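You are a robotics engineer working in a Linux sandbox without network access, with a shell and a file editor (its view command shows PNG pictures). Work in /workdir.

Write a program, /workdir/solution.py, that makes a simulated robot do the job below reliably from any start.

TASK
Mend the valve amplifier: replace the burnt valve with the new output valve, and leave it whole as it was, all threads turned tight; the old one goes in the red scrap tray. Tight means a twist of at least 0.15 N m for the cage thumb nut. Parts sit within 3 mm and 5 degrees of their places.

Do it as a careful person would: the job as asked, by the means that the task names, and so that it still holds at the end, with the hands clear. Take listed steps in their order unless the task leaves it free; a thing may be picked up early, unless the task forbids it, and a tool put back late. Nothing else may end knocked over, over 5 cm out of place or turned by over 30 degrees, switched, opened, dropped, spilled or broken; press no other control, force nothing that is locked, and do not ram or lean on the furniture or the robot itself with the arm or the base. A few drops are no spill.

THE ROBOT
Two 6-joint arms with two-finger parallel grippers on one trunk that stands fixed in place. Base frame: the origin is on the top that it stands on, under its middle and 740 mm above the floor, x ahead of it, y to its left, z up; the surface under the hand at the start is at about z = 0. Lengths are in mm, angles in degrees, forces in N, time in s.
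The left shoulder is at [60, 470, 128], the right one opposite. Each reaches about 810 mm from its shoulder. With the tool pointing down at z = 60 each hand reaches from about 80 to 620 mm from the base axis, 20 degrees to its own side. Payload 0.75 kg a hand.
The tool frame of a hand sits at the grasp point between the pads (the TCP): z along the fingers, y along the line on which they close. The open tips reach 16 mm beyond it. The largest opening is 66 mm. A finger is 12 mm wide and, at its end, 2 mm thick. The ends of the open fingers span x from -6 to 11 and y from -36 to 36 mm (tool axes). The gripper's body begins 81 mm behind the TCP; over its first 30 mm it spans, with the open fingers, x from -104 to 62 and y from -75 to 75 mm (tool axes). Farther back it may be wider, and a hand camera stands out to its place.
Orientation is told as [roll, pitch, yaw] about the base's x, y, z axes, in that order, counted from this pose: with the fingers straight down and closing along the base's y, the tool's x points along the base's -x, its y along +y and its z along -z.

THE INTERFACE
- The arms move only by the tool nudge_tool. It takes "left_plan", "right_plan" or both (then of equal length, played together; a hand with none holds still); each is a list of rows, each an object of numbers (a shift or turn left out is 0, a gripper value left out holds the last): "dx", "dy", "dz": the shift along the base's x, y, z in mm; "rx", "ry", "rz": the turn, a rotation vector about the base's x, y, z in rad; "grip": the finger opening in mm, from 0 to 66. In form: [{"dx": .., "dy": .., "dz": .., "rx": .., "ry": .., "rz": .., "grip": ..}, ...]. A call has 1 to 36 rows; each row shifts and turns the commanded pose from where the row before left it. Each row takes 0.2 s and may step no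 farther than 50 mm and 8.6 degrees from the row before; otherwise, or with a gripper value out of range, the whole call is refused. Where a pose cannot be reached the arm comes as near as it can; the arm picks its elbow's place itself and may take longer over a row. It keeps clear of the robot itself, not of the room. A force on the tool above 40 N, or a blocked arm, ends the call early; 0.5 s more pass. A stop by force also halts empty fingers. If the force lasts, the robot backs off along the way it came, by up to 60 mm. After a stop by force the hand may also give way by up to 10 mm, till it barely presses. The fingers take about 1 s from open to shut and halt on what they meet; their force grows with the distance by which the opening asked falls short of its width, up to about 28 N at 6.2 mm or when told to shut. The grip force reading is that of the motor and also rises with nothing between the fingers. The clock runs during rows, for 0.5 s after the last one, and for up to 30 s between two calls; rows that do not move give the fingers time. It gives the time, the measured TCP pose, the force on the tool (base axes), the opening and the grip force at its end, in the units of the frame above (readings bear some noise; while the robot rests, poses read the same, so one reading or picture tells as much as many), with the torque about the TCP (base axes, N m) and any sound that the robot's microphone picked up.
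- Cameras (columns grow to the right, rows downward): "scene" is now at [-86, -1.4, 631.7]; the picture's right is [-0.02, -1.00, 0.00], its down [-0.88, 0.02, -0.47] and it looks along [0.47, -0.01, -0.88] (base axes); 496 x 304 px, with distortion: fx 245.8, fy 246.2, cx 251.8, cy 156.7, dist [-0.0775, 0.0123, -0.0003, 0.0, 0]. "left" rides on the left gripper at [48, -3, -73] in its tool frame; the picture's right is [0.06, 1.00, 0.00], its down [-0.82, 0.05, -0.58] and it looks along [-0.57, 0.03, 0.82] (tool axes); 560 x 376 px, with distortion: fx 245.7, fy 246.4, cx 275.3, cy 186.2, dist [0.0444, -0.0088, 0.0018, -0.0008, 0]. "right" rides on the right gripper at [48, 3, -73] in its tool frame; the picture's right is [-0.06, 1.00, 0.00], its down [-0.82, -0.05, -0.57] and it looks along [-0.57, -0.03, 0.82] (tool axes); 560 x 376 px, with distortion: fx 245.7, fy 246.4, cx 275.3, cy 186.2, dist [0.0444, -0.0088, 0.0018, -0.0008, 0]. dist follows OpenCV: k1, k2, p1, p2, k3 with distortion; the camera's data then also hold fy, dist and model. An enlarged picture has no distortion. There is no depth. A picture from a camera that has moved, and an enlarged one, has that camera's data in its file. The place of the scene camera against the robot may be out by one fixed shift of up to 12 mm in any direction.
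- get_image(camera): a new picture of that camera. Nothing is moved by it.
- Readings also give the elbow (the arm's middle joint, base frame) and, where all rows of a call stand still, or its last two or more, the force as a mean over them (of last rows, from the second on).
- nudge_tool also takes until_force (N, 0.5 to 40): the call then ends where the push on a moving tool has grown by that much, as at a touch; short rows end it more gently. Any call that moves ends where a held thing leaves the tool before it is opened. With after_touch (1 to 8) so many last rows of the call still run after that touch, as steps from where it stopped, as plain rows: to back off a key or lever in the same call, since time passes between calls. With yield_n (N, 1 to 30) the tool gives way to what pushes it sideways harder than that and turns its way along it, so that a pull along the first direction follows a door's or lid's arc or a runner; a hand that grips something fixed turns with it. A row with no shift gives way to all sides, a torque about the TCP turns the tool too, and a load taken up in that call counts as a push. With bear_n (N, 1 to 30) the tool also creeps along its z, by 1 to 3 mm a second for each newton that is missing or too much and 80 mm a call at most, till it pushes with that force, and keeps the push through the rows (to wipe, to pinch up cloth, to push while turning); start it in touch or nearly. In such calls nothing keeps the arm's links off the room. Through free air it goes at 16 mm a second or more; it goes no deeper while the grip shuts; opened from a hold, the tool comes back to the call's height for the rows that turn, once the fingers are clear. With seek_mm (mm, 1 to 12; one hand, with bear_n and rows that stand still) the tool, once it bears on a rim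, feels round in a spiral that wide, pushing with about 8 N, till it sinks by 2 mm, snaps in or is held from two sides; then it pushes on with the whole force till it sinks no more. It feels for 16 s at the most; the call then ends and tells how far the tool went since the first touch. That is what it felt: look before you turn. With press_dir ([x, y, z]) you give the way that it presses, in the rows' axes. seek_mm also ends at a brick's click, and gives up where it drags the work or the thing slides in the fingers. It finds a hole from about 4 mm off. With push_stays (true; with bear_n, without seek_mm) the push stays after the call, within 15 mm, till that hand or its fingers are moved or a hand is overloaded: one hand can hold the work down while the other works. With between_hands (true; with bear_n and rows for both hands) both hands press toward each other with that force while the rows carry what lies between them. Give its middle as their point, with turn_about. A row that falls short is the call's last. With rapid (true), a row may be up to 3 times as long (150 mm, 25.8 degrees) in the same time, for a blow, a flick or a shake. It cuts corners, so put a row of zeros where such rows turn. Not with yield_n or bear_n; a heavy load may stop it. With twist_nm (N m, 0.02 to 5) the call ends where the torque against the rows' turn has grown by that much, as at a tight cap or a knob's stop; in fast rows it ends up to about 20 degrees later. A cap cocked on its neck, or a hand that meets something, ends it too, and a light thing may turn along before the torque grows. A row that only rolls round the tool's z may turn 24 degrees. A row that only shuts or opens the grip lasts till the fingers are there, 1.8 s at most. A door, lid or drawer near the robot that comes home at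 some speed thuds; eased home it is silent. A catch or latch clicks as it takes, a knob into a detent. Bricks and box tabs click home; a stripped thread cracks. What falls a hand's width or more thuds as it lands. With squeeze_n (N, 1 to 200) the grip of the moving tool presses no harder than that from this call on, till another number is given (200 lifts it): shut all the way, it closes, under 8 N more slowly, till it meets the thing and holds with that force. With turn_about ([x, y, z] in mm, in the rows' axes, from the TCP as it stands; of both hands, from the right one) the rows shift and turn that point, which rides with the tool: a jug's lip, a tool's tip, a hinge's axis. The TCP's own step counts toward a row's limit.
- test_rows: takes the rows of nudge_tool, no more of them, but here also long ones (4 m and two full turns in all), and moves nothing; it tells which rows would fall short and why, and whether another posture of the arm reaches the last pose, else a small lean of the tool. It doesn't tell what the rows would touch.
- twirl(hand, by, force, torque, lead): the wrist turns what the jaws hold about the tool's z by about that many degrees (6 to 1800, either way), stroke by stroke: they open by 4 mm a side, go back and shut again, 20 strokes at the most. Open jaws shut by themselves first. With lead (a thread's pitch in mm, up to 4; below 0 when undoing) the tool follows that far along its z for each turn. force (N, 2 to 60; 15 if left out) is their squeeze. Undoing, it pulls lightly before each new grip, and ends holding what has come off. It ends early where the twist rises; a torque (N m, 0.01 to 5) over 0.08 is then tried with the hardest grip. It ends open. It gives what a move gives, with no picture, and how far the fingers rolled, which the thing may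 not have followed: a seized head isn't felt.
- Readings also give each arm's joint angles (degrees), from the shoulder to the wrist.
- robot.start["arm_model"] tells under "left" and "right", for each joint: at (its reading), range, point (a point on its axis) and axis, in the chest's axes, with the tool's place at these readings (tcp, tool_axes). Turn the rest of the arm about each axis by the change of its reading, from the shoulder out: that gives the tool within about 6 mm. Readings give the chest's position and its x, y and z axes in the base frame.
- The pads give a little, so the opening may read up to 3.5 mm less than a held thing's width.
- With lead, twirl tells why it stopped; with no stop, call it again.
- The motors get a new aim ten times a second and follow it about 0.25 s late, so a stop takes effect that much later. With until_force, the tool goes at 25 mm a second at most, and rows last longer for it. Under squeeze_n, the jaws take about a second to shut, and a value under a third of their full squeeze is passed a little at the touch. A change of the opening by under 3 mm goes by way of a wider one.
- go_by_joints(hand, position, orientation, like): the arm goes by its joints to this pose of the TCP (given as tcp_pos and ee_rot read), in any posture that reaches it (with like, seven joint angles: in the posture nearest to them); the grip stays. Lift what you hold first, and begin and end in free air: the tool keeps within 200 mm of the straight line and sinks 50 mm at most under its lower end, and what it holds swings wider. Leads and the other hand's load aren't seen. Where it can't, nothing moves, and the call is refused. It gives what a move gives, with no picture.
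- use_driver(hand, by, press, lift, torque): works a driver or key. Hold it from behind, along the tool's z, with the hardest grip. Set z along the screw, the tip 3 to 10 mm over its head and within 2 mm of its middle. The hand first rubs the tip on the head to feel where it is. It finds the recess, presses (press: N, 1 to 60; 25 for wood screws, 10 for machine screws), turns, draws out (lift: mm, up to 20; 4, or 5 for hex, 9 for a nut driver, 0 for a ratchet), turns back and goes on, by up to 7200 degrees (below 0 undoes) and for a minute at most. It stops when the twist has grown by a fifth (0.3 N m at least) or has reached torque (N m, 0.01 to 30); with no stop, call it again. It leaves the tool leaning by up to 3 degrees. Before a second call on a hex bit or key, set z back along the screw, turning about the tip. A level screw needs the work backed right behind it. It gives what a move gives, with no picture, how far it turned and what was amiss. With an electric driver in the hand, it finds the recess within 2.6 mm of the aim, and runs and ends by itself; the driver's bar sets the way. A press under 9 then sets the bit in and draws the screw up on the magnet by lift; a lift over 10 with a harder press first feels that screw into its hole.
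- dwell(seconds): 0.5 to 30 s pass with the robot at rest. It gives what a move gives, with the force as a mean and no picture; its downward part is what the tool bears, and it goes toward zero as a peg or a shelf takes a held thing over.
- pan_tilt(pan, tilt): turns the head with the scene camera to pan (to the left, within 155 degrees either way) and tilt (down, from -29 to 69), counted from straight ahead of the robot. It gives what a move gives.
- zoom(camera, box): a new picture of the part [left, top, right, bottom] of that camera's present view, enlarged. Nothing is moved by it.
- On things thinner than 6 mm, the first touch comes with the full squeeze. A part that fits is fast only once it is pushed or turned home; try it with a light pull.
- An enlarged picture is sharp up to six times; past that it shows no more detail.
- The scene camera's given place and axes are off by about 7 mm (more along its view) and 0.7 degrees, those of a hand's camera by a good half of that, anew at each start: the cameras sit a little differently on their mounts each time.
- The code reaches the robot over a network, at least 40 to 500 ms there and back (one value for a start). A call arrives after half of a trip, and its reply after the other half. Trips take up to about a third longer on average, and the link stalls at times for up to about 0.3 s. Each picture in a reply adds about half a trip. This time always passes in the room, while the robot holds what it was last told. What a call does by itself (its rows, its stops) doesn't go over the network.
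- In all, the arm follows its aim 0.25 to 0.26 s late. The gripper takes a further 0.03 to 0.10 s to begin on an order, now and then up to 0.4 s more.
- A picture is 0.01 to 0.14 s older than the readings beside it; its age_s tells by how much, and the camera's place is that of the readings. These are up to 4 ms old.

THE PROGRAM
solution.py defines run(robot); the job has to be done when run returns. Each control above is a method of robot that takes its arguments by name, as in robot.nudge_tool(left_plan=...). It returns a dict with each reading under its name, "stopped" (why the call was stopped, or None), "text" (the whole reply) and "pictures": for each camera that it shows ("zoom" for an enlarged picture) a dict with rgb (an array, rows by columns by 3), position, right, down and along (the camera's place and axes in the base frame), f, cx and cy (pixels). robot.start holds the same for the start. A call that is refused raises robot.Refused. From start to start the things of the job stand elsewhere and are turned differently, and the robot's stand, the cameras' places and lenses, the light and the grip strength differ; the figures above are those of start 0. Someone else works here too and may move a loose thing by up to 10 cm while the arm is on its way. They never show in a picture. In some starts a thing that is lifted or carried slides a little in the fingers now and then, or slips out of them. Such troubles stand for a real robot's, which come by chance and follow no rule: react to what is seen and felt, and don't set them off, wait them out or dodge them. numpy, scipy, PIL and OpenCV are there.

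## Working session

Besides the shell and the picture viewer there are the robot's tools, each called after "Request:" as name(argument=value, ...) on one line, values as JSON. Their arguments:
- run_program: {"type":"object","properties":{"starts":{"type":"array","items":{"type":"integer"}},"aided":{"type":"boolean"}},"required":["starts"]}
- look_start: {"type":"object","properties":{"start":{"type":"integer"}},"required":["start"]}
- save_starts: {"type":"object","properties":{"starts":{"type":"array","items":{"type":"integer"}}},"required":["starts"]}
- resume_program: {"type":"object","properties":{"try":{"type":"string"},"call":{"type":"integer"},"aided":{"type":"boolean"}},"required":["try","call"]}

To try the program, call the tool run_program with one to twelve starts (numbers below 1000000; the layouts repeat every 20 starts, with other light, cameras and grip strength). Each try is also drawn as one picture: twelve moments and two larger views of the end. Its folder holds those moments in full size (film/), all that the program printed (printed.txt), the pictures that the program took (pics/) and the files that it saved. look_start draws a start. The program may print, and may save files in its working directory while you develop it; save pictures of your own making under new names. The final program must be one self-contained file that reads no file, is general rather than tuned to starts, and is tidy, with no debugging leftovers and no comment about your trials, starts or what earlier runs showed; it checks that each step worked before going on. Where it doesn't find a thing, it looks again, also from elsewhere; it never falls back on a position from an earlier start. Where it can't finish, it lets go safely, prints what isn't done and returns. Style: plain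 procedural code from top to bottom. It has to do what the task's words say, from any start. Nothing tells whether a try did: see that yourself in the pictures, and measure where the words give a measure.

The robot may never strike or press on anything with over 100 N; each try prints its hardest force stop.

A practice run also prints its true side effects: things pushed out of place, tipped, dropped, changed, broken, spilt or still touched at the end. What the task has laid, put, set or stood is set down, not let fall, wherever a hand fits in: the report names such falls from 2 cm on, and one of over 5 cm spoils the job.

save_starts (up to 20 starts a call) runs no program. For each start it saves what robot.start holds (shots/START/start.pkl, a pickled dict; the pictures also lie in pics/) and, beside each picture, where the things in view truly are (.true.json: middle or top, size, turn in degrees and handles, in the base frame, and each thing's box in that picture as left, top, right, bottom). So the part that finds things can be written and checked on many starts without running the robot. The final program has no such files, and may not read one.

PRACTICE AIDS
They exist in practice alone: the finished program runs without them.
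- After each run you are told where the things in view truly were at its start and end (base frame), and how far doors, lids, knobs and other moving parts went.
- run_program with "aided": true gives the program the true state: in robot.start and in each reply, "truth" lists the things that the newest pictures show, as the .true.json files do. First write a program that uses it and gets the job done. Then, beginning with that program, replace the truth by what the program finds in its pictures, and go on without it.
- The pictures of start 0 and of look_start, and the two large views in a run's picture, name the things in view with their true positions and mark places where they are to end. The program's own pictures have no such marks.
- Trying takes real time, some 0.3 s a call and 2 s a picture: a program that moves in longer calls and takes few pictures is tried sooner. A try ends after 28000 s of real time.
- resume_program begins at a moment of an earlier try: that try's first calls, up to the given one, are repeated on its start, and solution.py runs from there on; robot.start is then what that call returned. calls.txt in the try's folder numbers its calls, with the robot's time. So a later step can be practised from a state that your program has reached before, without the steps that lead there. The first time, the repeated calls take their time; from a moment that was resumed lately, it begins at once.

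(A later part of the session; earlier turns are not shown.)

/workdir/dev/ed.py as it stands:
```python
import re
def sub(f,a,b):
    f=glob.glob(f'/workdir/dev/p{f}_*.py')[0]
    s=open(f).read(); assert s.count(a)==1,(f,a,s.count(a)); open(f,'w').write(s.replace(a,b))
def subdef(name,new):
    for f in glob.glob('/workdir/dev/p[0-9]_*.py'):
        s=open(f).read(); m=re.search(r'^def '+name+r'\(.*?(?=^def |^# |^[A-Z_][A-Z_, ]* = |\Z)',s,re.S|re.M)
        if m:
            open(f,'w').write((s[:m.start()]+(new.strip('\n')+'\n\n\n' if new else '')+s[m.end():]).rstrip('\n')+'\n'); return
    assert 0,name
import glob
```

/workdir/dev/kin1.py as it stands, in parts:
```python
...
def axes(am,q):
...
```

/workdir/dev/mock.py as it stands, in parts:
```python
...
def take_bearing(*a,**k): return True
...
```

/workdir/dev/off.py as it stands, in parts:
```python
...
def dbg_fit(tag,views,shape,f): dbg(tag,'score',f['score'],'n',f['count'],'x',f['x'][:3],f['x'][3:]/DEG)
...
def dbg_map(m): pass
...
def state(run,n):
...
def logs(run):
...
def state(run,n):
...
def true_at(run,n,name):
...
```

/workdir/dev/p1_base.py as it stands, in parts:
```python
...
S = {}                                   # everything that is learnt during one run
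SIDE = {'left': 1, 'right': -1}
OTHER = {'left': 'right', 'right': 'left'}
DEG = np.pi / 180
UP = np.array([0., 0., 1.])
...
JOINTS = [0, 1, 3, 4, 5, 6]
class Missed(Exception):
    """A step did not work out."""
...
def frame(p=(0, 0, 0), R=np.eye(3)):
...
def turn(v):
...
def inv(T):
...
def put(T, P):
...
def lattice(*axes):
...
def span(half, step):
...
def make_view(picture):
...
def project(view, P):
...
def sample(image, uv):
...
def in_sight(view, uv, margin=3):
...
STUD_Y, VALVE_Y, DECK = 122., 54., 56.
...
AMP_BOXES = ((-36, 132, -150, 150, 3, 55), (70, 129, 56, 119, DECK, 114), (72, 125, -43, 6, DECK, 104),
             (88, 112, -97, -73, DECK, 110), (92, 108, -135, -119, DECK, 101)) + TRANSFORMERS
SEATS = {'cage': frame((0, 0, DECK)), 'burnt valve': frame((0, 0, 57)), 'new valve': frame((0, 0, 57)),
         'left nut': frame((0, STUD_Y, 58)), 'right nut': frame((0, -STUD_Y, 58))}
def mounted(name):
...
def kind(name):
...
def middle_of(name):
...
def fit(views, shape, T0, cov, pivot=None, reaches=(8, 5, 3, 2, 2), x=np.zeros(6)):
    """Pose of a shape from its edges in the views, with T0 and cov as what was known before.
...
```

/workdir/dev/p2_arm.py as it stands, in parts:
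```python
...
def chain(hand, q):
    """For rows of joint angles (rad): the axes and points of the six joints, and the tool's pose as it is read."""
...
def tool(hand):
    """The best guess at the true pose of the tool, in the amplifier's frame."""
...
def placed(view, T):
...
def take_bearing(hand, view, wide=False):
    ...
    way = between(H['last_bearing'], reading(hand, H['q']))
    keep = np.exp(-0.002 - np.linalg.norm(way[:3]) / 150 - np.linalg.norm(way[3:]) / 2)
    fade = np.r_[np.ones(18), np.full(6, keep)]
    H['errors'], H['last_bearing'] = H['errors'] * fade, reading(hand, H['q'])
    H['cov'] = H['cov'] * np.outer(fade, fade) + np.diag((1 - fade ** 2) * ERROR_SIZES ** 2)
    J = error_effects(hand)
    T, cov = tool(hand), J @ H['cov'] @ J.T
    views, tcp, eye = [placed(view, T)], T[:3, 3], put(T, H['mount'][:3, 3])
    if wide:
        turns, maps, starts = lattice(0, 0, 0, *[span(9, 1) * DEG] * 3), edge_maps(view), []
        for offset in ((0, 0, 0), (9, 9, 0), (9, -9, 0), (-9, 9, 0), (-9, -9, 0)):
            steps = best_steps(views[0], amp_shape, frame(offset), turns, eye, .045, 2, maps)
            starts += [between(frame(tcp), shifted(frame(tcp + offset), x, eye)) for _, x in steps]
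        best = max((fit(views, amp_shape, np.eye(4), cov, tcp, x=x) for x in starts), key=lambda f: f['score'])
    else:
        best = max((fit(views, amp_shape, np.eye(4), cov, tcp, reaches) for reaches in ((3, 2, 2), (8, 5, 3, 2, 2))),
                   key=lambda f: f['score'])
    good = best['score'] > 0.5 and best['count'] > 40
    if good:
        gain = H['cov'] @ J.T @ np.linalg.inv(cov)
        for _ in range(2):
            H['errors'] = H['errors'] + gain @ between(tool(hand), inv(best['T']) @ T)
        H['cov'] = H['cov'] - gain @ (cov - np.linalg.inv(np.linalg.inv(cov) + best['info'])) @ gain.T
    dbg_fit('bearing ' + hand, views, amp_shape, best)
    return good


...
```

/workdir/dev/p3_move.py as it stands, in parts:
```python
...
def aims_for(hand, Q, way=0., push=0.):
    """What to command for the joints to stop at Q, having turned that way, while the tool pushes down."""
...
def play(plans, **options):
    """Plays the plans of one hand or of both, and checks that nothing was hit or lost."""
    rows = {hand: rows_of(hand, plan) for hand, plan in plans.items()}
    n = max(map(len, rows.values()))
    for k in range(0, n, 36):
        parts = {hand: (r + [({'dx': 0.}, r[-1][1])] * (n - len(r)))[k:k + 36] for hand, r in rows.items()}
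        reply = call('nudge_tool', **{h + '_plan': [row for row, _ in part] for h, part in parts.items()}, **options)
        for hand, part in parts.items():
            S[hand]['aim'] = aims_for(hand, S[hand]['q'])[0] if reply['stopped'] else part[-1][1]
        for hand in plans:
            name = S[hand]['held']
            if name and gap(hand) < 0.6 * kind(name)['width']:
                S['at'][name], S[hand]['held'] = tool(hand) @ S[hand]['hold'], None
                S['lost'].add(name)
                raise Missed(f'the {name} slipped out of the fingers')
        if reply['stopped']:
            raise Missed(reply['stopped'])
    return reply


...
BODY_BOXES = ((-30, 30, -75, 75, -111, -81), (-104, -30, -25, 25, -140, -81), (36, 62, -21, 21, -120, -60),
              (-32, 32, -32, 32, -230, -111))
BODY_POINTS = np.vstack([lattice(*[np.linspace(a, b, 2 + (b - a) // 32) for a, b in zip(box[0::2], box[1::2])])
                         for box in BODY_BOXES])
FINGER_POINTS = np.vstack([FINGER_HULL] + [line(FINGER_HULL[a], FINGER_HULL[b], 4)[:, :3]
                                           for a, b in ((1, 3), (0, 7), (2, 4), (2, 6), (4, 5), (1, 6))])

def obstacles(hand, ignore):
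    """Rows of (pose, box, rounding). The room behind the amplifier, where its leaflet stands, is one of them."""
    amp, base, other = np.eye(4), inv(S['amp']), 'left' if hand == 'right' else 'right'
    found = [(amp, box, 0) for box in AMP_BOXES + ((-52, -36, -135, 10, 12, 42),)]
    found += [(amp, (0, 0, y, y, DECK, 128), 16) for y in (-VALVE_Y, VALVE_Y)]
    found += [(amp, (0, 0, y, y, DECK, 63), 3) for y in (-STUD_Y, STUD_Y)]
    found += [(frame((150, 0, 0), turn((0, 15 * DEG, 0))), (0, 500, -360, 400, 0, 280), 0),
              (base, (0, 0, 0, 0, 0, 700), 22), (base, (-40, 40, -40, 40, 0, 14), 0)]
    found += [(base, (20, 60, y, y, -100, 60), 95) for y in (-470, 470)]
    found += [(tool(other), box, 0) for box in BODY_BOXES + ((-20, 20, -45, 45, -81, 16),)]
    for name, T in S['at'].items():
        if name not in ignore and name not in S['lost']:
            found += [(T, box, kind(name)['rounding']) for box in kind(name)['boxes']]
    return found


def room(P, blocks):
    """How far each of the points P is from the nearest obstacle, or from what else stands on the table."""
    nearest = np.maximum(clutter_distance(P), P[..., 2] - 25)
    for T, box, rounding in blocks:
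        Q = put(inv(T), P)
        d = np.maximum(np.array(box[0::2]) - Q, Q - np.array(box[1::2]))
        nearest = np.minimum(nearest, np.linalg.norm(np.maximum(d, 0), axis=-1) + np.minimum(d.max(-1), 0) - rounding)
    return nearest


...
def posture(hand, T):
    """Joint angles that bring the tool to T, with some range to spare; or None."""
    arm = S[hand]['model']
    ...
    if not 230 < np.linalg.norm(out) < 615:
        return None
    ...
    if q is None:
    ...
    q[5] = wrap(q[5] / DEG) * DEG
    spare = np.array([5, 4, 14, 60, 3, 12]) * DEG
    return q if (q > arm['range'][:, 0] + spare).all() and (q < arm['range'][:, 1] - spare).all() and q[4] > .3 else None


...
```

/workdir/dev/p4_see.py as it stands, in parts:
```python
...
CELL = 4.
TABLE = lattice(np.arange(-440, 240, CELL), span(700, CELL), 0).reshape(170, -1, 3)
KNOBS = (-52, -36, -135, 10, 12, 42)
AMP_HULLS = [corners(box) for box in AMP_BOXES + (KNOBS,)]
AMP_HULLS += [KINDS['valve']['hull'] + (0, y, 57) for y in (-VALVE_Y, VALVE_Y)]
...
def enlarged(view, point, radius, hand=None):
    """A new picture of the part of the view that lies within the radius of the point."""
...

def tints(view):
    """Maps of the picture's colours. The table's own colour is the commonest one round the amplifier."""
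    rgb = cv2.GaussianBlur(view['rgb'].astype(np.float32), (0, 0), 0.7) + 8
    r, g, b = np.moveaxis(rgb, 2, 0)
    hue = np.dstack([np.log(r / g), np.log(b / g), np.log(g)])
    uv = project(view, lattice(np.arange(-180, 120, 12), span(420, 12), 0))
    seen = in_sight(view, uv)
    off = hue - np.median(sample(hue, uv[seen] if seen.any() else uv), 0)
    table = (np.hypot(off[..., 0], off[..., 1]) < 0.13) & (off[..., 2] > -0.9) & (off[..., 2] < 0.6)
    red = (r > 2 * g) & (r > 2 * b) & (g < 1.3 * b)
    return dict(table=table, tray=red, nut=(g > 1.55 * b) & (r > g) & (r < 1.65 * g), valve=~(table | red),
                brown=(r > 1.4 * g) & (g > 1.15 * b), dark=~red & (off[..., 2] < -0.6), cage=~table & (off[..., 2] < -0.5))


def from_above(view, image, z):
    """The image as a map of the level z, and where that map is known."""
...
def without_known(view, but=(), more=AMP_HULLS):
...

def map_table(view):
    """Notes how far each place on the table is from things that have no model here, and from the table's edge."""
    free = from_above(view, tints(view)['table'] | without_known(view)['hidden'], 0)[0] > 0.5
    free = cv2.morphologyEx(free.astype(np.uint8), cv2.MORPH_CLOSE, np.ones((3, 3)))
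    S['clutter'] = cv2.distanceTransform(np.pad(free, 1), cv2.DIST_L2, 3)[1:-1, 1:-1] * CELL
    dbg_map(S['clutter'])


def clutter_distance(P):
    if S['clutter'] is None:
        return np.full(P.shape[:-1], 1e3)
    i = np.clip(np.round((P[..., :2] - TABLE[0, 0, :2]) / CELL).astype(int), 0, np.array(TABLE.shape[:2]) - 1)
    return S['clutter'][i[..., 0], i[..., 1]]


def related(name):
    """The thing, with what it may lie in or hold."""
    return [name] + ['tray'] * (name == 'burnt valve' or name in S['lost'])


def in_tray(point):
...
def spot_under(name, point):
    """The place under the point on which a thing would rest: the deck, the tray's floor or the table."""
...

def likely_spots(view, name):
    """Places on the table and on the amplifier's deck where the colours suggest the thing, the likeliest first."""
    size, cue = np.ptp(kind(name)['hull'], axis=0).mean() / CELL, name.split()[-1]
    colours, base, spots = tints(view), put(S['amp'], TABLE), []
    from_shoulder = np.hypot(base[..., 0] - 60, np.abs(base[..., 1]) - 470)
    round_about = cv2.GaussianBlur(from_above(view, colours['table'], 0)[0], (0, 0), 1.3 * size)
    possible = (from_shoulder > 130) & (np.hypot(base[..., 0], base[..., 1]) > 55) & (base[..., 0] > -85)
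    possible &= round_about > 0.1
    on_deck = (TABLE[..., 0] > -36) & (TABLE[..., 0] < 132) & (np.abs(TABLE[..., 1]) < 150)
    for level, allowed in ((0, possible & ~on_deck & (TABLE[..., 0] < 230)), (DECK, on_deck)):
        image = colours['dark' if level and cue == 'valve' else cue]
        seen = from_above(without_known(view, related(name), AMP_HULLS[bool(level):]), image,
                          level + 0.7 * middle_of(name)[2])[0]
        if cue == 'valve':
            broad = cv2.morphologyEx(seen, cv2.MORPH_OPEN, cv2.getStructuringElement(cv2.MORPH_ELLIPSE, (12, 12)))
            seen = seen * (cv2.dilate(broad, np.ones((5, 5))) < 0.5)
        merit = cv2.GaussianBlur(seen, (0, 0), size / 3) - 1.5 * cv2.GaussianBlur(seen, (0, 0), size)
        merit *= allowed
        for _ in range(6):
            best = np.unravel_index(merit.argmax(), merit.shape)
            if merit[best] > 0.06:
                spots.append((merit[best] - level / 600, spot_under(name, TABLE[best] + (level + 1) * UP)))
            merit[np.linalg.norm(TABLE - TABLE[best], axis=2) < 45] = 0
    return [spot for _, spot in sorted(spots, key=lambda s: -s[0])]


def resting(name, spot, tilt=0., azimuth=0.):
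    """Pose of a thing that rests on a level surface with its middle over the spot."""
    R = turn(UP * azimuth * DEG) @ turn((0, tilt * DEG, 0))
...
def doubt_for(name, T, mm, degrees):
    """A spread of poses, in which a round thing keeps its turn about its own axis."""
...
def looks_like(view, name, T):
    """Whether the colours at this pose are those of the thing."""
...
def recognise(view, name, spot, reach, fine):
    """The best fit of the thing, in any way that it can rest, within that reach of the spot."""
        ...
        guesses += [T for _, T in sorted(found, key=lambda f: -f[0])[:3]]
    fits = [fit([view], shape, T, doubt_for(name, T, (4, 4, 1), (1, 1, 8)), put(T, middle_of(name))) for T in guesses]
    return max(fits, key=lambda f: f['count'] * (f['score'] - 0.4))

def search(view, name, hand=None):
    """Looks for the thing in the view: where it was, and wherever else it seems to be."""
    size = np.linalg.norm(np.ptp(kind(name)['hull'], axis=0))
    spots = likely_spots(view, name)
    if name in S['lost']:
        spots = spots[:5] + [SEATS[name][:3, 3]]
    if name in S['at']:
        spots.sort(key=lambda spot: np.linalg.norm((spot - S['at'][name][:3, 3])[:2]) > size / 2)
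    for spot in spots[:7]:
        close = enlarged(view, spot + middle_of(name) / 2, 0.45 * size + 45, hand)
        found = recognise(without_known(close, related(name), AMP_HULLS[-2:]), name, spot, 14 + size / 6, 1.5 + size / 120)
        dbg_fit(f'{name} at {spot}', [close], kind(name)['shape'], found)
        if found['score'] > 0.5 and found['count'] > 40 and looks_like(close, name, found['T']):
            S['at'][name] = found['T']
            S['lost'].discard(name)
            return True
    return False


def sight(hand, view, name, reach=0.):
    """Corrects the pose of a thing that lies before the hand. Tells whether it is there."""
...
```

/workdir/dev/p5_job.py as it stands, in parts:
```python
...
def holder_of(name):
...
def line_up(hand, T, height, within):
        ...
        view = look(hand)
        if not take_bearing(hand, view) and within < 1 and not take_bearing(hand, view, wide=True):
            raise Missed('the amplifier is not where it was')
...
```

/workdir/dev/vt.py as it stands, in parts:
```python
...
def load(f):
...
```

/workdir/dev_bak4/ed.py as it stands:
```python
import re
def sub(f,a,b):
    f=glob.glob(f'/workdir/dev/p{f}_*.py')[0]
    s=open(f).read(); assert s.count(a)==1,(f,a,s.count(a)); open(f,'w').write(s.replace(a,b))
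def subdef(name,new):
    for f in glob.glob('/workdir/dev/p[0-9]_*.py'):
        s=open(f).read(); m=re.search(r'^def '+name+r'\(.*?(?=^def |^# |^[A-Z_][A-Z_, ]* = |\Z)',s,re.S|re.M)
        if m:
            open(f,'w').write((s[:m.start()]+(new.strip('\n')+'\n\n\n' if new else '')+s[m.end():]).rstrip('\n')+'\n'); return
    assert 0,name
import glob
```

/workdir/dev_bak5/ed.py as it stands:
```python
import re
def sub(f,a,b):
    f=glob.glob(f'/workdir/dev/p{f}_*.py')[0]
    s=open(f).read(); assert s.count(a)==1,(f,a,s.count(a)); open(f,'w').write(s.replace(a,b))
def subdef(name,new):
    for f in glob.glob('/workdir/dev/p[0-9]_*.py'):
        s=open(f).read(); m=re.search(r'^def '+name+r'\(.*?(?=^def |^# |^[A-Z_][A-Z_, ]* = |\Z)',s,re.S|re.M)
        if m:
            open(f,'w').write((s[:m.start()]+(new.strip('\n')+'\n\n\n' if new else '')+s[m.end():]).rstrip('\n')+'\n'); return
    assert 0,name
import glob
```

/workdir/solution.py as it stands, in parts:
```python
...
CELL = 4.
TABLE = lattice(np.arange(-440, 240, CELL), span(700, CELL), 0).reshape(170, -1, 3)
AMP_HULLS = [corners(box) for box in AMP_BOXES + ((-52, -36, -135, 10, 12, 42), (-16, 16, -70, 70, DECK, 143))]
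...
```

View /tmp/m.png

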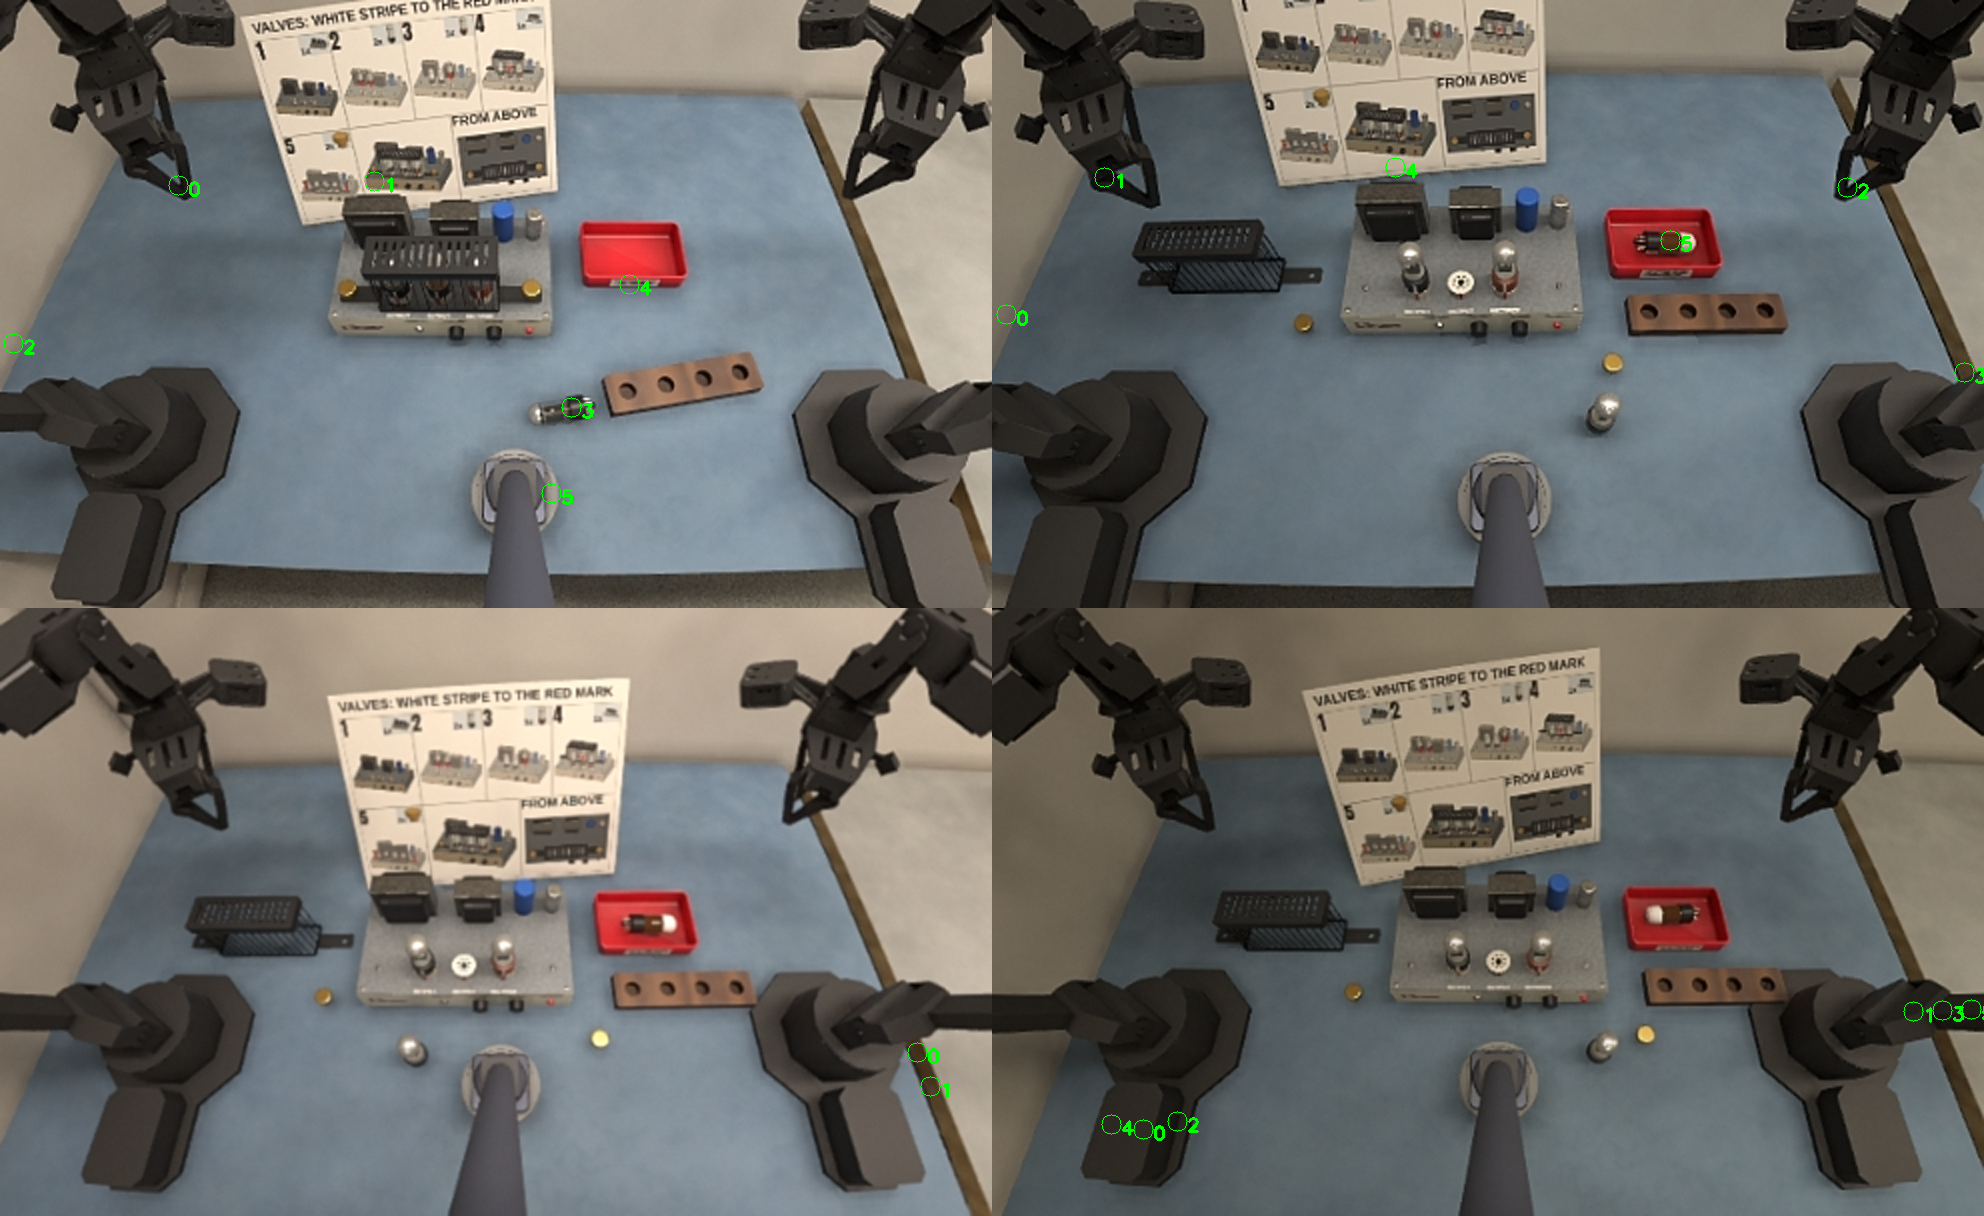

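```bash
cd /workdir; cat > /tmp/e1.py <<'E'
exec(open('/workdir/dev/ed.py').read())
subdef('tints','''
def tints(view):
    """Maps of the picture's colours. The table's own colour is the commonest one round the amplifier."""
    rgb = cv2.GaussianBlur(view['rgb'].astype(np.float32), (0, 0), 0.7) + 8
    r, g, b = np.moveaxis(rgb, 2, 0)
    hue = np.dstack([np.log(r / g), np.log(b / g), np.log(g)])
    uv = project(view, lattice(np.arange(-180, 120, 12), span(420, 12), 0))
    seen = in_sight(view, uv)
    off = hue - np.median(sample(hue, uv[seen] if seen.any() else uv), 0)
    table = (np.hypot(off[..., 0], off[..., 1]) < 0.13) & (off[..., 2] > -0.9) & (off[..., 2] < 0.6)
    red, glare = (r > 2 * g) & (r > 2 * b) & (g < 1.3 * b), (r > 245) & (g > 215) & (g > b + 30)
    return dict(table=table, tray=red, nut=(g > 1.55 * b) & (r > g) & (r < 1.65 * g) | glare, valve=~(table | red),
                brown=(r > 1.4 * g) & (g > 1.15 * b), dark=~red & (off[..., 2] < -0.6), cage=~table & (off[..., 2] < -0.5))
''')
subdef('likely_spots','''
def likely_spots(view, name):
    """Places on the table and on the amplifier's deck where the colours suggest the thing, the likeliest first."""
    size, cue = np.ptp(kind(name)['hull'], axis=0).mean() / CELL, name.split()[-1]
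    colours, base, spots = tints(view), put(S['amp'], TABLE), []
    round_about = cv2.GaussianBlur(from_above(view, colours['table'], 0)[0], (0, 0), 1.3 * size)
    possible = (from_shoulders(TABLE) > 130) & (np.hypot(base[..., 0], base[..., 1]) > 55) & (base[..., 0] > -85)
    possible &= round_about > 0.1
    on_deck = (TABLE[..., 0] > -36) & (TABLE[..., 0] < 132) & (np.abs(TABLE[..., 1]) < 150)
    was, stray = (S['at'][name][:2, 3], 300 if name in S['lost'] else 150) if name in S['at'] else ((-80, 0), 500)
    near = np.exp(-((TABLE[..., :2] - was) ** 2).sum(2) / stray ** 2)
    for level, allowed in ((0, possible & ~on_deck & (TABLE[..., 0] < 230)), (DECK, on_deck)):
        image = colours['dark' if level and cue == 'valve' else cue]
        seen = from_above(without_known(view, related(name), AMP_HULLS[bool(level):]), image,
                          level + 0.7 * middle_of(name)[2])[0]
        if cue == 'valve':
            seen = seen * (cv2.dilate(cv2.morphologyEx(seen, cv2.MORPH_OPEN, disc(12)), disc(5)) < 0.5)
        if cue == 'tray':
            seen = cv2.morphologyEx(seen, cv2.MORPH_CLOSE, disc(15))
        merit = cv2.GaussianBlur(seen, (0, 0), size / 3) - 1.5 * cv2.GaussianBlur(seen, (0, 0), size)
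        merit = merit * (merit > 0.06) * allowed
        for _ in range(10):
            best = np.unravel_index(merit.argmax(), merit.shape)
            if merit[best] > 0:
                spots.append((merit[best] * near[best], spot_under(name, TABLE[best] + (level + 1) * UP)))
            merit[np.linalg.norm(TABLE - TABLE[best], axis=2) < max(45, 3 * size)] = 0
    return [spot for _, spot in sorted(spots, key=lambda s: -s[0])]
''')
sub(4,'''def from_above(''','''def disc(cells):
    return cv2.getStructuringElement(cv2.MORPH_ELLIPSE, (cells, cells))


def from_shoulders(P):
    """How far the points are from the nearer one of the arms' upright axes."""
    base = put(S['amp'], P)
    return np.min([np.linalg.norm((base - S[hand]['model']['point'][0])[..., :2], axis=-1) for hand in SIDE], 0)


def from_above(''')
subdef('related','''
def related(name):
    """The thing, with what it may lie in or hold."""
    return [name] + ['tray'] * (name == 'burnt valve' or name in S['lost']) + ['burnt valve'] * (name == 'tray')
''')
E
python3 /tmp/e1.py
cat > /tmp/a.py <<'E'
exec(open('/workdir/dev/off.py').read())
from collections import defaultdict
res=defaultdict(list)
for run in sorted(glob.glob('runs/024_*')):
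    run=run[5:]; L=logs(run)[0]
    ns=[i+1 for i,(n,a,r) in enumerate(L) if n=='get_image' and a['camera']=='scene']
    for n in [ns[k] for k in (1,3,5,7) if k<len(ns)]:
        state(run,n)
        if np.array_equal(S['amp'],np.eye(4)): continue
        view=placed(make_view(L[n-1][2]['pictures']['scene']),S['scene_fix'])
        for name,tn in (('new valve','output valve'),('burnt valve','burnt valve'),('left nut','cage thumb nut'),('right nut','cage thumb nut'),('cage','valve cage'),('tray','scrap tray')):
            if mounted(name) or holder_of(name): continue
            ts=[np.array(t[0]) for t in true_at(run,n,tn) if t[0][2]<60]
            if name in S['at'] and ts: ts=[min(ts,key=lambda t:np.linalg.norm((t-S['at'][name][:3,3])[:2]))]
            if not ts: continue
            old=S['at'].get(name)
            if old is not None:
                a=np.random.rand()*6.28; S['at'][name]=frame((100*np.cos(a),100*np.sin(a),0))@old
            sp=likely_spots(view,name)
            if old is not None: S['at'][name]=old
            d=[np.linalg.norm((s-ts[0])[:2]) for s in sp]
            k=int(np.argmin(d)) if d else -1
            res[name].append((run[9:],n,k,round(d[k]) if d else -1,len(sp)))
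for k,v in res.items(): print(k,' '.join(f'{a}:{b}:r{c}/d{d}' for a,b,c,d,e in v))
E
time python3 /tmp/a.py
```

```text
new valve 1:9:r0/d12 1:104:r0/d12 1:214:r0/d12 1:229:r0/d12 13:9:r0/d10 13:121:r0/d10 13:183:r0/d10 15:9:r0/d8 18:9:r1/d11 18:117:r0/d11 18:234:r0/d11 18:255:r0/d11 2:9:r0/d7 2:119:r0/d7 2:186:r0/d7 3:9:r0/d10 3:116:r0/d10 3:231:r0/d10 3:246:r0/d10 4:9:r0/d9 4:114:r1/d9 4:180:r1/d9 4:309:r0/d9 5:9:r0/d9 5:117:r0/d9 5:229:r0/d9 5:244:r0/d9 6:9:r0/d12 6:112:r0/d12 6:149:r0/d12 6:235:r0/d12 7:9:r0/d9 7:108:r0/d9 7:184:r0/d9 7:210:r0/d6 8:9:r0/d7 8:95:r0/d7 8:102:r0/d7 8:117:r0/d7 9:9:r0/d10 9:118:r0/d10 9:194:r0/d10 9:215:r0/d10
tray 1:9:r0/d12 1:104:r0/d12 1:214:r0/d12 1:229:r0/d12 13:9:r0/d12 13:121:r0/d12 13:183:r0/d12 13:273:r0/d12 15:9:r0/d12 18:9:r0/d12 18:117:r0/d12 18:234:r0/d12 18:255:r0/d12 2:9:r0/d9 2:119:r0/d9 2:186:r0/d9 2:230:r0/d9 3:9:r0/d14 3:116:r0/d14 3:231:r0/d14 3:246:r0/d14 4:9:r0/d11 4:114:r0/d9 4:180:r0/d9 4:309:r0/d9 5:9:r0/d12 5:117:r0/d12 5:229:r0/d12 5:244:r0/d12 6:9:r0/d12 6:112:r0/d14 6:149:r0/d12 6:235:r0/d12 7:9:r0/d11 7:108:r0/d11 7:184:r0/d11 7:210:r0/d11 8:9:r0/d12 8:95:r0/d12 8:102:r0/d12 8:117:r0/d12 9:9:r0/d9 9:118:r0/d9 9:194:r0/d9 9:215:r0/d9
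left nut 1:104:r0/d9 1:214:r0/d9 1:229:r0/d9 13:121:r0/d9 13:183:r0/d9 13:273:r0/d9 18:117:r0/d9 18:234:r0/d9 18:255:r0/d9 2:119:r0/d9 2:186:r0/d9 2:230:r0/d9 3:116:r0/d10 3:231:r0/d7 3:246:r0/d10 4:114:r0/d9 4:180:r0/d9 4:309:r0/d9 5:117:r0/d7 5:229:r0/d7 5:244:r0/d7 6:112:r0/d11 6:149:r0/d11 6:235:r0/d11 7:108:r0/d7 7:184:r0/d7 7:210:r0/d10 8:95:r0/d6 8:102:r0/d6 8:117:r0/d6 9:118:r0/d11 9:194:r0/d11 9:215:r0/d9
right nut 1:104:r0/d5 1:214:r0/d5 1:229:r0/d5 13:121:r0/d5 13:183:r0/d5 13:273:r0/d5 18:117:r0/d5 18:234:r0/d5 18:255:r0/d5 2:119:r0/d6 2:186:r0/d6 2:230:r0/d6 3:116:r0/d5 3:231:r0/d5 3:246:r0/d5 4:114:r0/d2 4:180:r0/d2 4:309:r0/d2 5:117:r0/d6 5:229:r0/d2 5:244:r0/d2 6:112:r0/d3 6:149:r1/d3 6:235:r0/d3 7:108:r0/d5 7:184:r0/d5 7:210:r0/d5 8:95:r0/d5 8:102:r0/d5 8:117:r0/d5 9:118:r0/d0 9:194:r0/d0 9:215:r0/d0
cage 1:104:r0/d55 1:214:r0/d50 1:229:r0/d50 13:121:r0/d46 13:183:r0/d46 13:273:r0/d46 18:117:r0/d48 18:234:r0/d48 18:255:r0/d50 2:119:r0/d37 2:186:r0/d43 2:230:r0/d46 3:116:r0/d57 3:231:r0/d53 3:246:r0/d53 4:114:r0/d45 4:180:r0/d45 4:309:r0/d51 5:117:r0/d50 5:229:r0/d50 5:244:r0/d50 6:112:r0/d49 6:149:r0/d44 6:235:r0/d49 7:108:r0/d52 7:184:r0/d52 7:210:r0/d48 9:118:r0/d54 9:194:r0/d52 9:215:r1/d54
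burnt valve 1:214:r2/d9 1:229:r4/d9 13:183:r0/d8 13:273:r0/d8 18:234:r0/d10 18:255:r0/d10 2:186:r0/d14 2:230:r0/d13 3:231:r0/d9 3:246:r0/d9 4:180:r0/d11 4:309:r0/d12 5:229:r1/d9 5:244:r0/d10 6:149:r0/d7 6:235:r0/d7 7:184:r3/d15 7:210:r2/d15 9:194:r2/d17 9:215:r1/d13
real	0m19.625s
user	0m14.682s
sys	0m2.618s
```

```bash
cd /workdir; cat dev/h2.py; cat runs/026_start15/dbg.txt | cut -c1-260 | tail -60; grep -h "out of reach" runs/024*/dbg.txt | cut -c1-330 | head -20
```

```text
def body():
    hand='left'; stand_by(hand); stand_by('right'); rng=np.random.default_rng(0); out=[]
    for k in range(150):
        yaw=rng.uniform(-180,180); lean=rng.choice([0,0,0,20,-20,40,-40]); z=rng.choice([25,74,74,120,200]); az=rng.uniform(-20,110)*DEG
        R=turn(UP*yaw*DEG)@turn((0,lean*DEG,0))@FINGERS_DOWN
        u=np.array([np.cos(az),np.sin(az),0]); Q=[]
        for r in np.arange(240,30,-7.):
            q=posture(hand,inv(S['amp'])@frame(u*r+z*UP,R))
            if q is None or Q and abs(q[5]-Q[-1][5])>1: break
            Q.append(q)
        if len(Q)<15: continue
        P=chain(hand,[S[hand]['aim'],(S[hand]['aim']+Q[0])/2]+Q)[2]
        rows=[dict(zip(('dx','dy','dz','rx','ry','rz'),between(a,b).round(6).tolist())) for a,b in zip(P,P[1:])]
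        rows[0]['grip']=42.
        try: r=S['robot'].test_rows(left_plan=rows)
        except S['robot'].Refused as e: print('refused',e); continue
        out.append((np.array(Q),r['text'],(yaw,lean,z,az)))
        if len(out)<4: print(r['text'][:900],list(r))
    pickle.dump(out,open('probe.pkl','wb'))
[20] travel left 0 [[119.0, 239.0, 260.0]] ends [81.44 55.38]
[21] travel right 0 [[115.0, -441.0, 260.0]] ends [69.8 78.3]
[486] TROUBLE the last check the burnt valve is out of reach
[532] TROUBLE the last check the burnt valve is out of reach
[579] TROUBLE the last check the burnt valve is out of reach
[625] TROUBLE the last check the burnt valve is out of reach
[672] TROUBLE the last check the burnt valve is out of reach
[720] TROUBLE the last check the burnt valve is out of reach
[767] TROUBLE the last check the burnt valve is out of reach
[275] TROUBLE putting the cage back the cage is out of reach
[306] TROUBLE putting the cage back the cage is out of reach
[337] TROUBLE putting the cage back the cage is out of reach
[368] TROUBLE putting the cage back the cage is out of reach
[399] TROUBLE putting the cage back the cage is out of reach
[430] TROUBLE putting the cage back the cage is out of reach
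[676]    >> nudge_tool right hand out of reach, approached as far as the arm can: row 2 (row 2: the arm would meet the robot's body; short by 4.0 mm and 0.0 degrees) | STOPPED None
[677]    >> nudge_tool right hand out of reach, approached as far as the arm can: row 3 (row 3: the arm would meet the robot's body; short by 6.0 mm and 1.0 degrees) | STOPPED None
[678]    >> nudge_tool right hand out of reach, approached as far as the arm can: row 2 (row 2: the arm would meet the robot's body; short by 10.0 mm and 2.0 degrees) | STOPPED None
[679]    >> nudge_tool right hand out of reach, approached as far as the arm can: row 2 (row 2: the arm would meet the robot's body; short by 11.0 mm and 2.0 degrees) | STOPPED None
[680]    >> nudge_tool right hand out of reach, approached as far as the arm can: row 2 (row 2: the arm would meet the robot's body; short by 19.0 mm and 3.0 degrees) | STOPPED None
[684]    >> nudge_tool right hand out of reach, approached as far as the arm can: row 1 (row 1: the arm would meet the robot's body; short by 5.0 mm and 0.0 degrees) | STOPPED None
[685]    >> nudge_tool right hand out of reach, approached as far as the arm can: row 1 (row 1: the arm would meet the robot's body; short by 5.0 mm and 4.0 degrees) | STOPPED None
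```

```bash
cd /workdir; cat > /tmp/a.py <<'E'
exec(open('/workdir/dev/off.py').read())
import re
out=pickle.load(open('runs/026_start15/probe.pkl','rb')); state('026_start15',21)
print(len(out)); print(out[0][1][:500])
D=[]
for Q,t,p in out:
    m=re.search(r'row (\d+): ([^;]*);',t)
    if m and 'body' in m.group(2):
        k=int(m.group(1))-2
        if k>0: D.append((Q[k-1],Q[k],p,240-7*k))
    elif m: print('other',m.group(0),p)
print(len(D))
finger=FINGER_POINTS+[0,21,0]; P0=np.vstack([finger,finger*[1,-1,1],BODY_POINTS])
def cl(q,blocks):
    _,j,T=chain('left',q); P=put(T[0],P0); best=1e9
    for Tb,box,r in blocks:
        Qb=put(inv(Tb),P); d=np.maximum(np.array(box[0::2])-Qb,Qb-np.array(box[1::2]))
        best=min(best,(np.linalg.norm(np.maximum(d,0),axis=-1)+np.minimum(d.max(-1),0)-r).min())
    return best
for blocks in ([(np.eye(4),(0,0,0,0,0,85),55),(frame((5,0,0),turn((0,-11.7*DEG,0))),(0,0,0,0,0,700),29)],
               [(np.eye(4),(-5,-5,0,0,0,100),62),(frame((5,0,0),turn((0,-11.7*DEG,0))),(0,0,0,0,0,700),35)]):
    c=np.array([(cl(b,blocks),p[2],p[1],r,p[3]/DEG,p[0]) for a,b,p,r in D])
    for z in (25,74,120,200):
        s=c[c[:,1]==z]; print(z,np.sort(s[:,0]).round().astype(int).tolist())
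    print(c[np.argsort(-c[:,0])[:10]].round())
E
python3 /tmp/a.py
```

```text
113
left hand would fall short: row 26, 27, 28, 29, 30, 31 (row 26: the arm would meet the robot's body; short by 9.0 mm and 0.0 degrees; no clear posture reaches the last pose from here)
98
25 [-32, -32, -29, -26, -25, -24, -22, -21, -19, -18, -18, -15, -15, -12, -6]
74 [-33, -32, -30, -30, -29, -27, -26, -26, -26, -26, -26, -25, -25, -24, -24, -23, -23, -23, -22, -21, -21, -21, -20, -19, -19, -19, -19, -18, -18, -18, -18, -18, -17, -17, -17, -17, -17, -17, -16, -16, -16, -15, -14, -13, -12, -11, -11, -10, -9]
120 [-26, -22, -22, -21, -19, -19, -17, -16, -16, -15, -15, -15, -14, -12, -11, -9, -6]
200 [-28, -25, -24, -23, -23, -21, -20, -20, -19, -15, -13, -10, -7, -7, -3, -3, -2]
[[  -2.  200.   20.   44.   81.   -4.]
 [  -3.  200.   40.   58.  101.   -5.]
 [  -3.  200.   20.   37.   61.  -31.]
 [  -6.  120.    0.   79.   72.  -31.]
 [  -6.   25.   40.   86.   92.  160.]
 [  -7.  200.    0.   65.   99. -174.]
 [  -7.  200.   20.  135.   96. -126.]
 [  -9.   74.    0.  114.   71. -125.]
 [  -9.  120.  -20.   86.   70.  121.]
 [ -10.  200.  -40.   58.   53.  -38.]]
25 [-50, -40, -39, -36, -35, -35, -35, -34, -32, -29, -28, -24, -20, -17, -14]
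74 [-45, -43, -41, -40, -39, -39, -38, -37, -37, -37, -36, -36, -36, -35, -35, -34, -34, -34, -34, -33, -32, -32, -32, -32, -31, -30, -30, -30, -30, -29, -29, -29, -27, -27, -26, -26, -25, -25, -24, -24, -24, -23, -23, -20, -18, -17, -16, -15, -13]
120 [-44, -31, -31, -28, -26, -25, -25, -25, -22, -22, -21, -21, -21, -20, -18, -15, -12]
200 [-34, -31, -30, -29, -29, -27, -26, -26, -25, -21, -19, -16, -13, -13, -9, -9, -8]
[[  -8.  200.   20.   44.   81.   -4.]
 [  -9.  200.   40.   58.  101.   -5.]
 [  -9.  200.   20.   37.   61.  -31.]
 [ -12.  120.    0.   79.   72.  -31.]
 [ -13.  200.    0.   65.   99. -174.]
 [ -13.   74.  -20.   79.   52.  165.]
 [ -13.  200.   20.  135.   96. -126.]
 [ -14.   25.   40.   65.   48.   28.]
 [ -15.   74.    0.  114.   71. -125.]
 [ -15.  120.  -20.   86.   70.  121.]]
```

```bash
cd /workdir; cat > /tmp/e1.py <<'E'
exec(open('/workdir/dev/ed.py').read())
# ---- A search
sub(4,"was, stray = (","was, roam = (")
sub(4,"/ stray ** 2)","/ roam ** 2)")
sub(4,'''    return dict(table=table, tray=red, nut=(g > 1.55 * b) & (r > g) & (r < 1.65 * g) | glare, valve=~(table | red),
                brown=(r > 1.4 * g) & (g > 1.15 * b), dark=~red & (off[..., 2] < -0.6), cage=~table & (off[..., 2] < -0.5))
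''','''    return dict(table=table, tray=red, nut=(g > 1.55 * b) & (r > g) & (r < 1.65 * g) | glare, valve=~(table | red),
                dark=~red & (off[..., 2] < -0.6), cage=~table & (off[..., 2] < -0.5))
''')
subdef('search','''
def search(view, name, hand=None):
    """Looks for the thing in the view: where it was, and wherever else it seems to be."""
    size = np.linalg.norm(np.ptp(kind(name)['hull'], axis=0))
    spots = likely_spots(view, name)[:6]
    if name in S['lost']:
        spots.append(SEATS[name][:3, 3])
    elif name in S['at']:
        spots.insert(0, spot_under(name, put(S['at'][name], middle_of(name))))
    for spot in spots:
        close = enlarged(view, spot + middle_of(name) / 2, 0.45 * size + 45, hand)
        close = without_known(close, related(name), AMP_HULLS[-2:])
        found = recognise(close, name, spot, 14 + size / 5, 1.5 + size / 120)
        dbg_fit(f'{name} at {spot}', [close], kind(name)['shape'], found)
        if found['score'] > 0.5 and found['count'] > 40 and looks_like(close, name, found['T']):
            S['at'][name] = found['T']
            S['lost'].discard(name)
            return True
    return False
''')
sub(4,"doubt_for(name, T, (4, 4, 1), (1, 1, 8))","doubt_for(name, T, (4, 4, 1), (.4, .4, 8))")
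# ---- D map
sub(4,"TABLE = lattice(np.arange(-440, 240, CELL), span(700, CELL), 0).reshape(170, -1, 3)","TABLE = lattice(np.arange(-440, 300, CELL), span(700, CELL), 0).reshape(185, -1, 3)")
subdef('map_table','''
def map_table(view):
    """Notes how far each place on the table is from things that have no model here, and from the table's edge.
    Whatever stands farther back than the amplifier, like its leaflet, is taken to be tall."""
    free = from_above(view, tints(view)['table'] | without_known(view)['hidden'], 0)[0] > 0.5
    free = cv2.morphologyEx(free.astype(np.uint8), cv2.MORPH_CLOSE, np.ones((3, 3)))
    behind_amp = from_above(view, without_known(view, S['at'])['hidden'], 0)[0] > 0.5
    low = (free * ~behind_amp | (TABLE[..., 0] < 150)).astype(np.uint8)
    S['clutter'] = [cv2.distanceTransform(np.pad(free, 1), cv2.DIST_L2, 3)[1:-1, 1:-1] * CELL,
                    cv2.distanceTransform(low, cv2.DIST_L2, 3) * CELL]
    dbg_map(np.hstack(S['clutter']))
''')
subdef('clutter_distance','''
def clutter_distance(P):
    """How far the points are from the low things on the table, and from the tall ones, which lean back."""
    if S['clutter'] is None:
        return np.full(P.shape[:-1], 1e3)
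    found = []
    for distance, slope, top in zip(S['clutter'], (0, 0.25), (25, 280)):
        cell = np.round((P[..., :2] - P[..., 2:] * [slope, 0] - TABLE[0, 0, :2]) / CELL).astype(int)
        cell = np.clip(cell, 0, np.array(TABLE.shape[:2]) - 1)
        found.append(np.maximum(distance[cell[..., 0], cell[..., 1]], P[..., 2] - top))
    return np.minimum(*found)
''')
sub(3,"nearest = np.maximum(clutter_distance(P), P[..., 2] - 25)","nearest = clutter_distance(P)")
subdef('obstacles','''
def obstacles(hand, ignore):
    """Rows of (pose, box, rounding): the amplifier, the robot's trunk and shoulders, the other hand, the loose things."""
    amp, base = np.eye(4), inv(S['amp'])
    found = [(amp, box, 0) for box in AMP_BOXES + (KNOBS,)]
    found += [(amp, (0, 0, y, y, DECK, 128), 16) for y in (-VALVE_Y, VALVE_Y)]
    found += [(amp, (0, 0, y, y, DECK, 63), 3) for y in (-STUD_Y, STUD_Y)]
    found += [(base, (0, 0, 0, 0, 0, 85), 55), (base @ frame((5, 0, 0), turn((0, -0.2, 0))), (0, 0, 0, 0, 0, 700), 29)]
    found += [(base, (20, 60, y, y, -100, 60), 95) for y in (-470, 470)]
    found += [(tool(OTHER[hand]), box, 0) for box in BODY_BOXES + ((-20, 20, -45, 45, -81, 16),)]
    for name, T in S['at'].items():
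        if name not in ignore and name not in S['lost']:
            found += [(T, box, kind(name)['rounding']) for box in kind(name)['boxes']]
    return found
''')
sub(4,"KNOBS = (-52, -36, -135, 10, 12, 42)\n","")
sub(1,"SEATS = {","KNOBS = (-52, -36, -135, 10, 12, 42)\nSEATS = {")
# ---- F reach
sub(3,'''        for hand, part in parts.items():
            S[hand]['aim'] = aims_for(hand, S[hand]['q'])[0] if reply['stopped'] else part[-1][1]
''','''        trouble = reply['stopped'] or 'out of reach' in reply['text'] and 'a pose is out of reach'
        for hand, part in parts.items():
            S[hand]['aim'] = aims_for(hand, S[hand]['q'])[0] if trouble else part[-1][1]
''')
sub(3,'''        if reply['stopped']:
            raise Missed(reply['stopped'])
''','''        if trouble:
            raise Missed(trouble)
''')
sub(3,'''    spare = np.array([5, 4, 14, 60, 3, 12]) * DEG
    return q if (q > arm['range'][:, 0] + spare).all() and (q < arm['range'][:, 1] - spare).all() and q[4] > .3 else None
''','''    return q if (np.clip(q, *EASY_RANGE.T) == q).all() else None
''')
sub(3,'''def obstacles(''','''def obstacles(''')
sub(3,'''BODY_POINTS = ''','''EASY_RANGE = np.array([(-170, 170), (-100, 66), (16, 135), (-70, 70), (25, 120), (-163, 163)]) * DEG
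BODY_POINTS = ''')
# ---- C bearing
sub(2,'''    if wide:
        turns,''','''    fits = [fit(views, amp_shape, np.eye(4), cov, tcp, reaches) for reaches in ((3, 2, 2), (8, 5, 3, 2, 2))]
    if max(f['score'] for f in fits) < 0.6 and fits[0]['count'] > 60 or wide:
        turns,''')
sub(2,'''        best = max((fit(views, amp_shape, np.eye(4), cov, tcp, x=x) for x in starts), key=lambda f: f['score'])
    else:
        best = max((fit(views, amp_shape, np.eye(4), cov, tcp, reaches) for reaches in ((3, 2, 2), (8, 5, 3, 2, 2))),
                   key=lambda f: f['score'])
    good = best['score'] > 0.5 and best['count'] > 40
''','''        fits += [fit(views, amp_shape, np.eye(4), cov, tcp, x=x) for x in starts]
    best = max(fits, key=lambda f: f['score'] - 0.01 * min(np.linalg.norm(f['x'][:3]), 10))
    good = best['score'] > 0.4 + 0.01 * min(np.linalg.norm(best['x'][:3]), 10) and best['count'] > 40
''')
sub(5,"        if not take_bearing(hand, view) and within < 1 and not take_bearing(hand, view, wide=True):","        if not take_bearing(hand, view) and within < 1:")
E
python3 /tmp/e1.py
cat > /tmp/a.py <<'E'
exec(open('/workdir/dev/off.py').read())
# joint ranges actually used, and the stops/time of the far-field
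import collections
for run in ('024_start3','024_start7','024_start13','024_start18','024_start9'):
    L=logs(run)[0]
    for h in SIDE:
        J=np.array([r[h+'_joint angles'] for n,a,r in L[3:] if h+'_joint angles' in r])[:,JOINTS]
        print(run,h,J.min(0).round(),J.max(0).round())
E
python3 /tmp/a.py
```

```text
024_start3 left [  19.  -29.   52.   -2.   47. -160.] [ 84.  36. 135.   1. 105. -14.]
024_start3 right [ 19. -20.  20.  -1.  41. -49.] [ 80.  51. 128.  43. 109. 163.]
024_start7 left [ 31. -27.  44.  -5.  47. -46.] [100.  29. 137.   0. 109.  17.]
024_start7 right [  32.  -31.   39.  -12.   46. -162.] [108.  38. 135.   3. 113. 154.]
024_start13 left [  6. -37.  68.  -0.  44. -82.] [ 62.  14. 143.   3. 102. -14.]
024_start13 right [  29.  -22.   17.   -0.   48. -162.] [ 80.  54. 114.  24. 104. 157.]
024_start18 left [  8. -38.  41.  -6.  44. -83.] [ 86.  57. 142.  -0. 122.   4.]
024_start18 right [ 25. -19.  39.  -0.  41. -55.] [ 79.  42. 123.  46. 102.  99.]
024_start9 left [ 29. -38.  65.  -0.  46. -63.] [ 99.  15. 145.   2. 102.   8.]
024_start9 right [ 32. -22.  44. -14.  33. -38.] [ 98.  39. 144.  33. 109. 153.]
```

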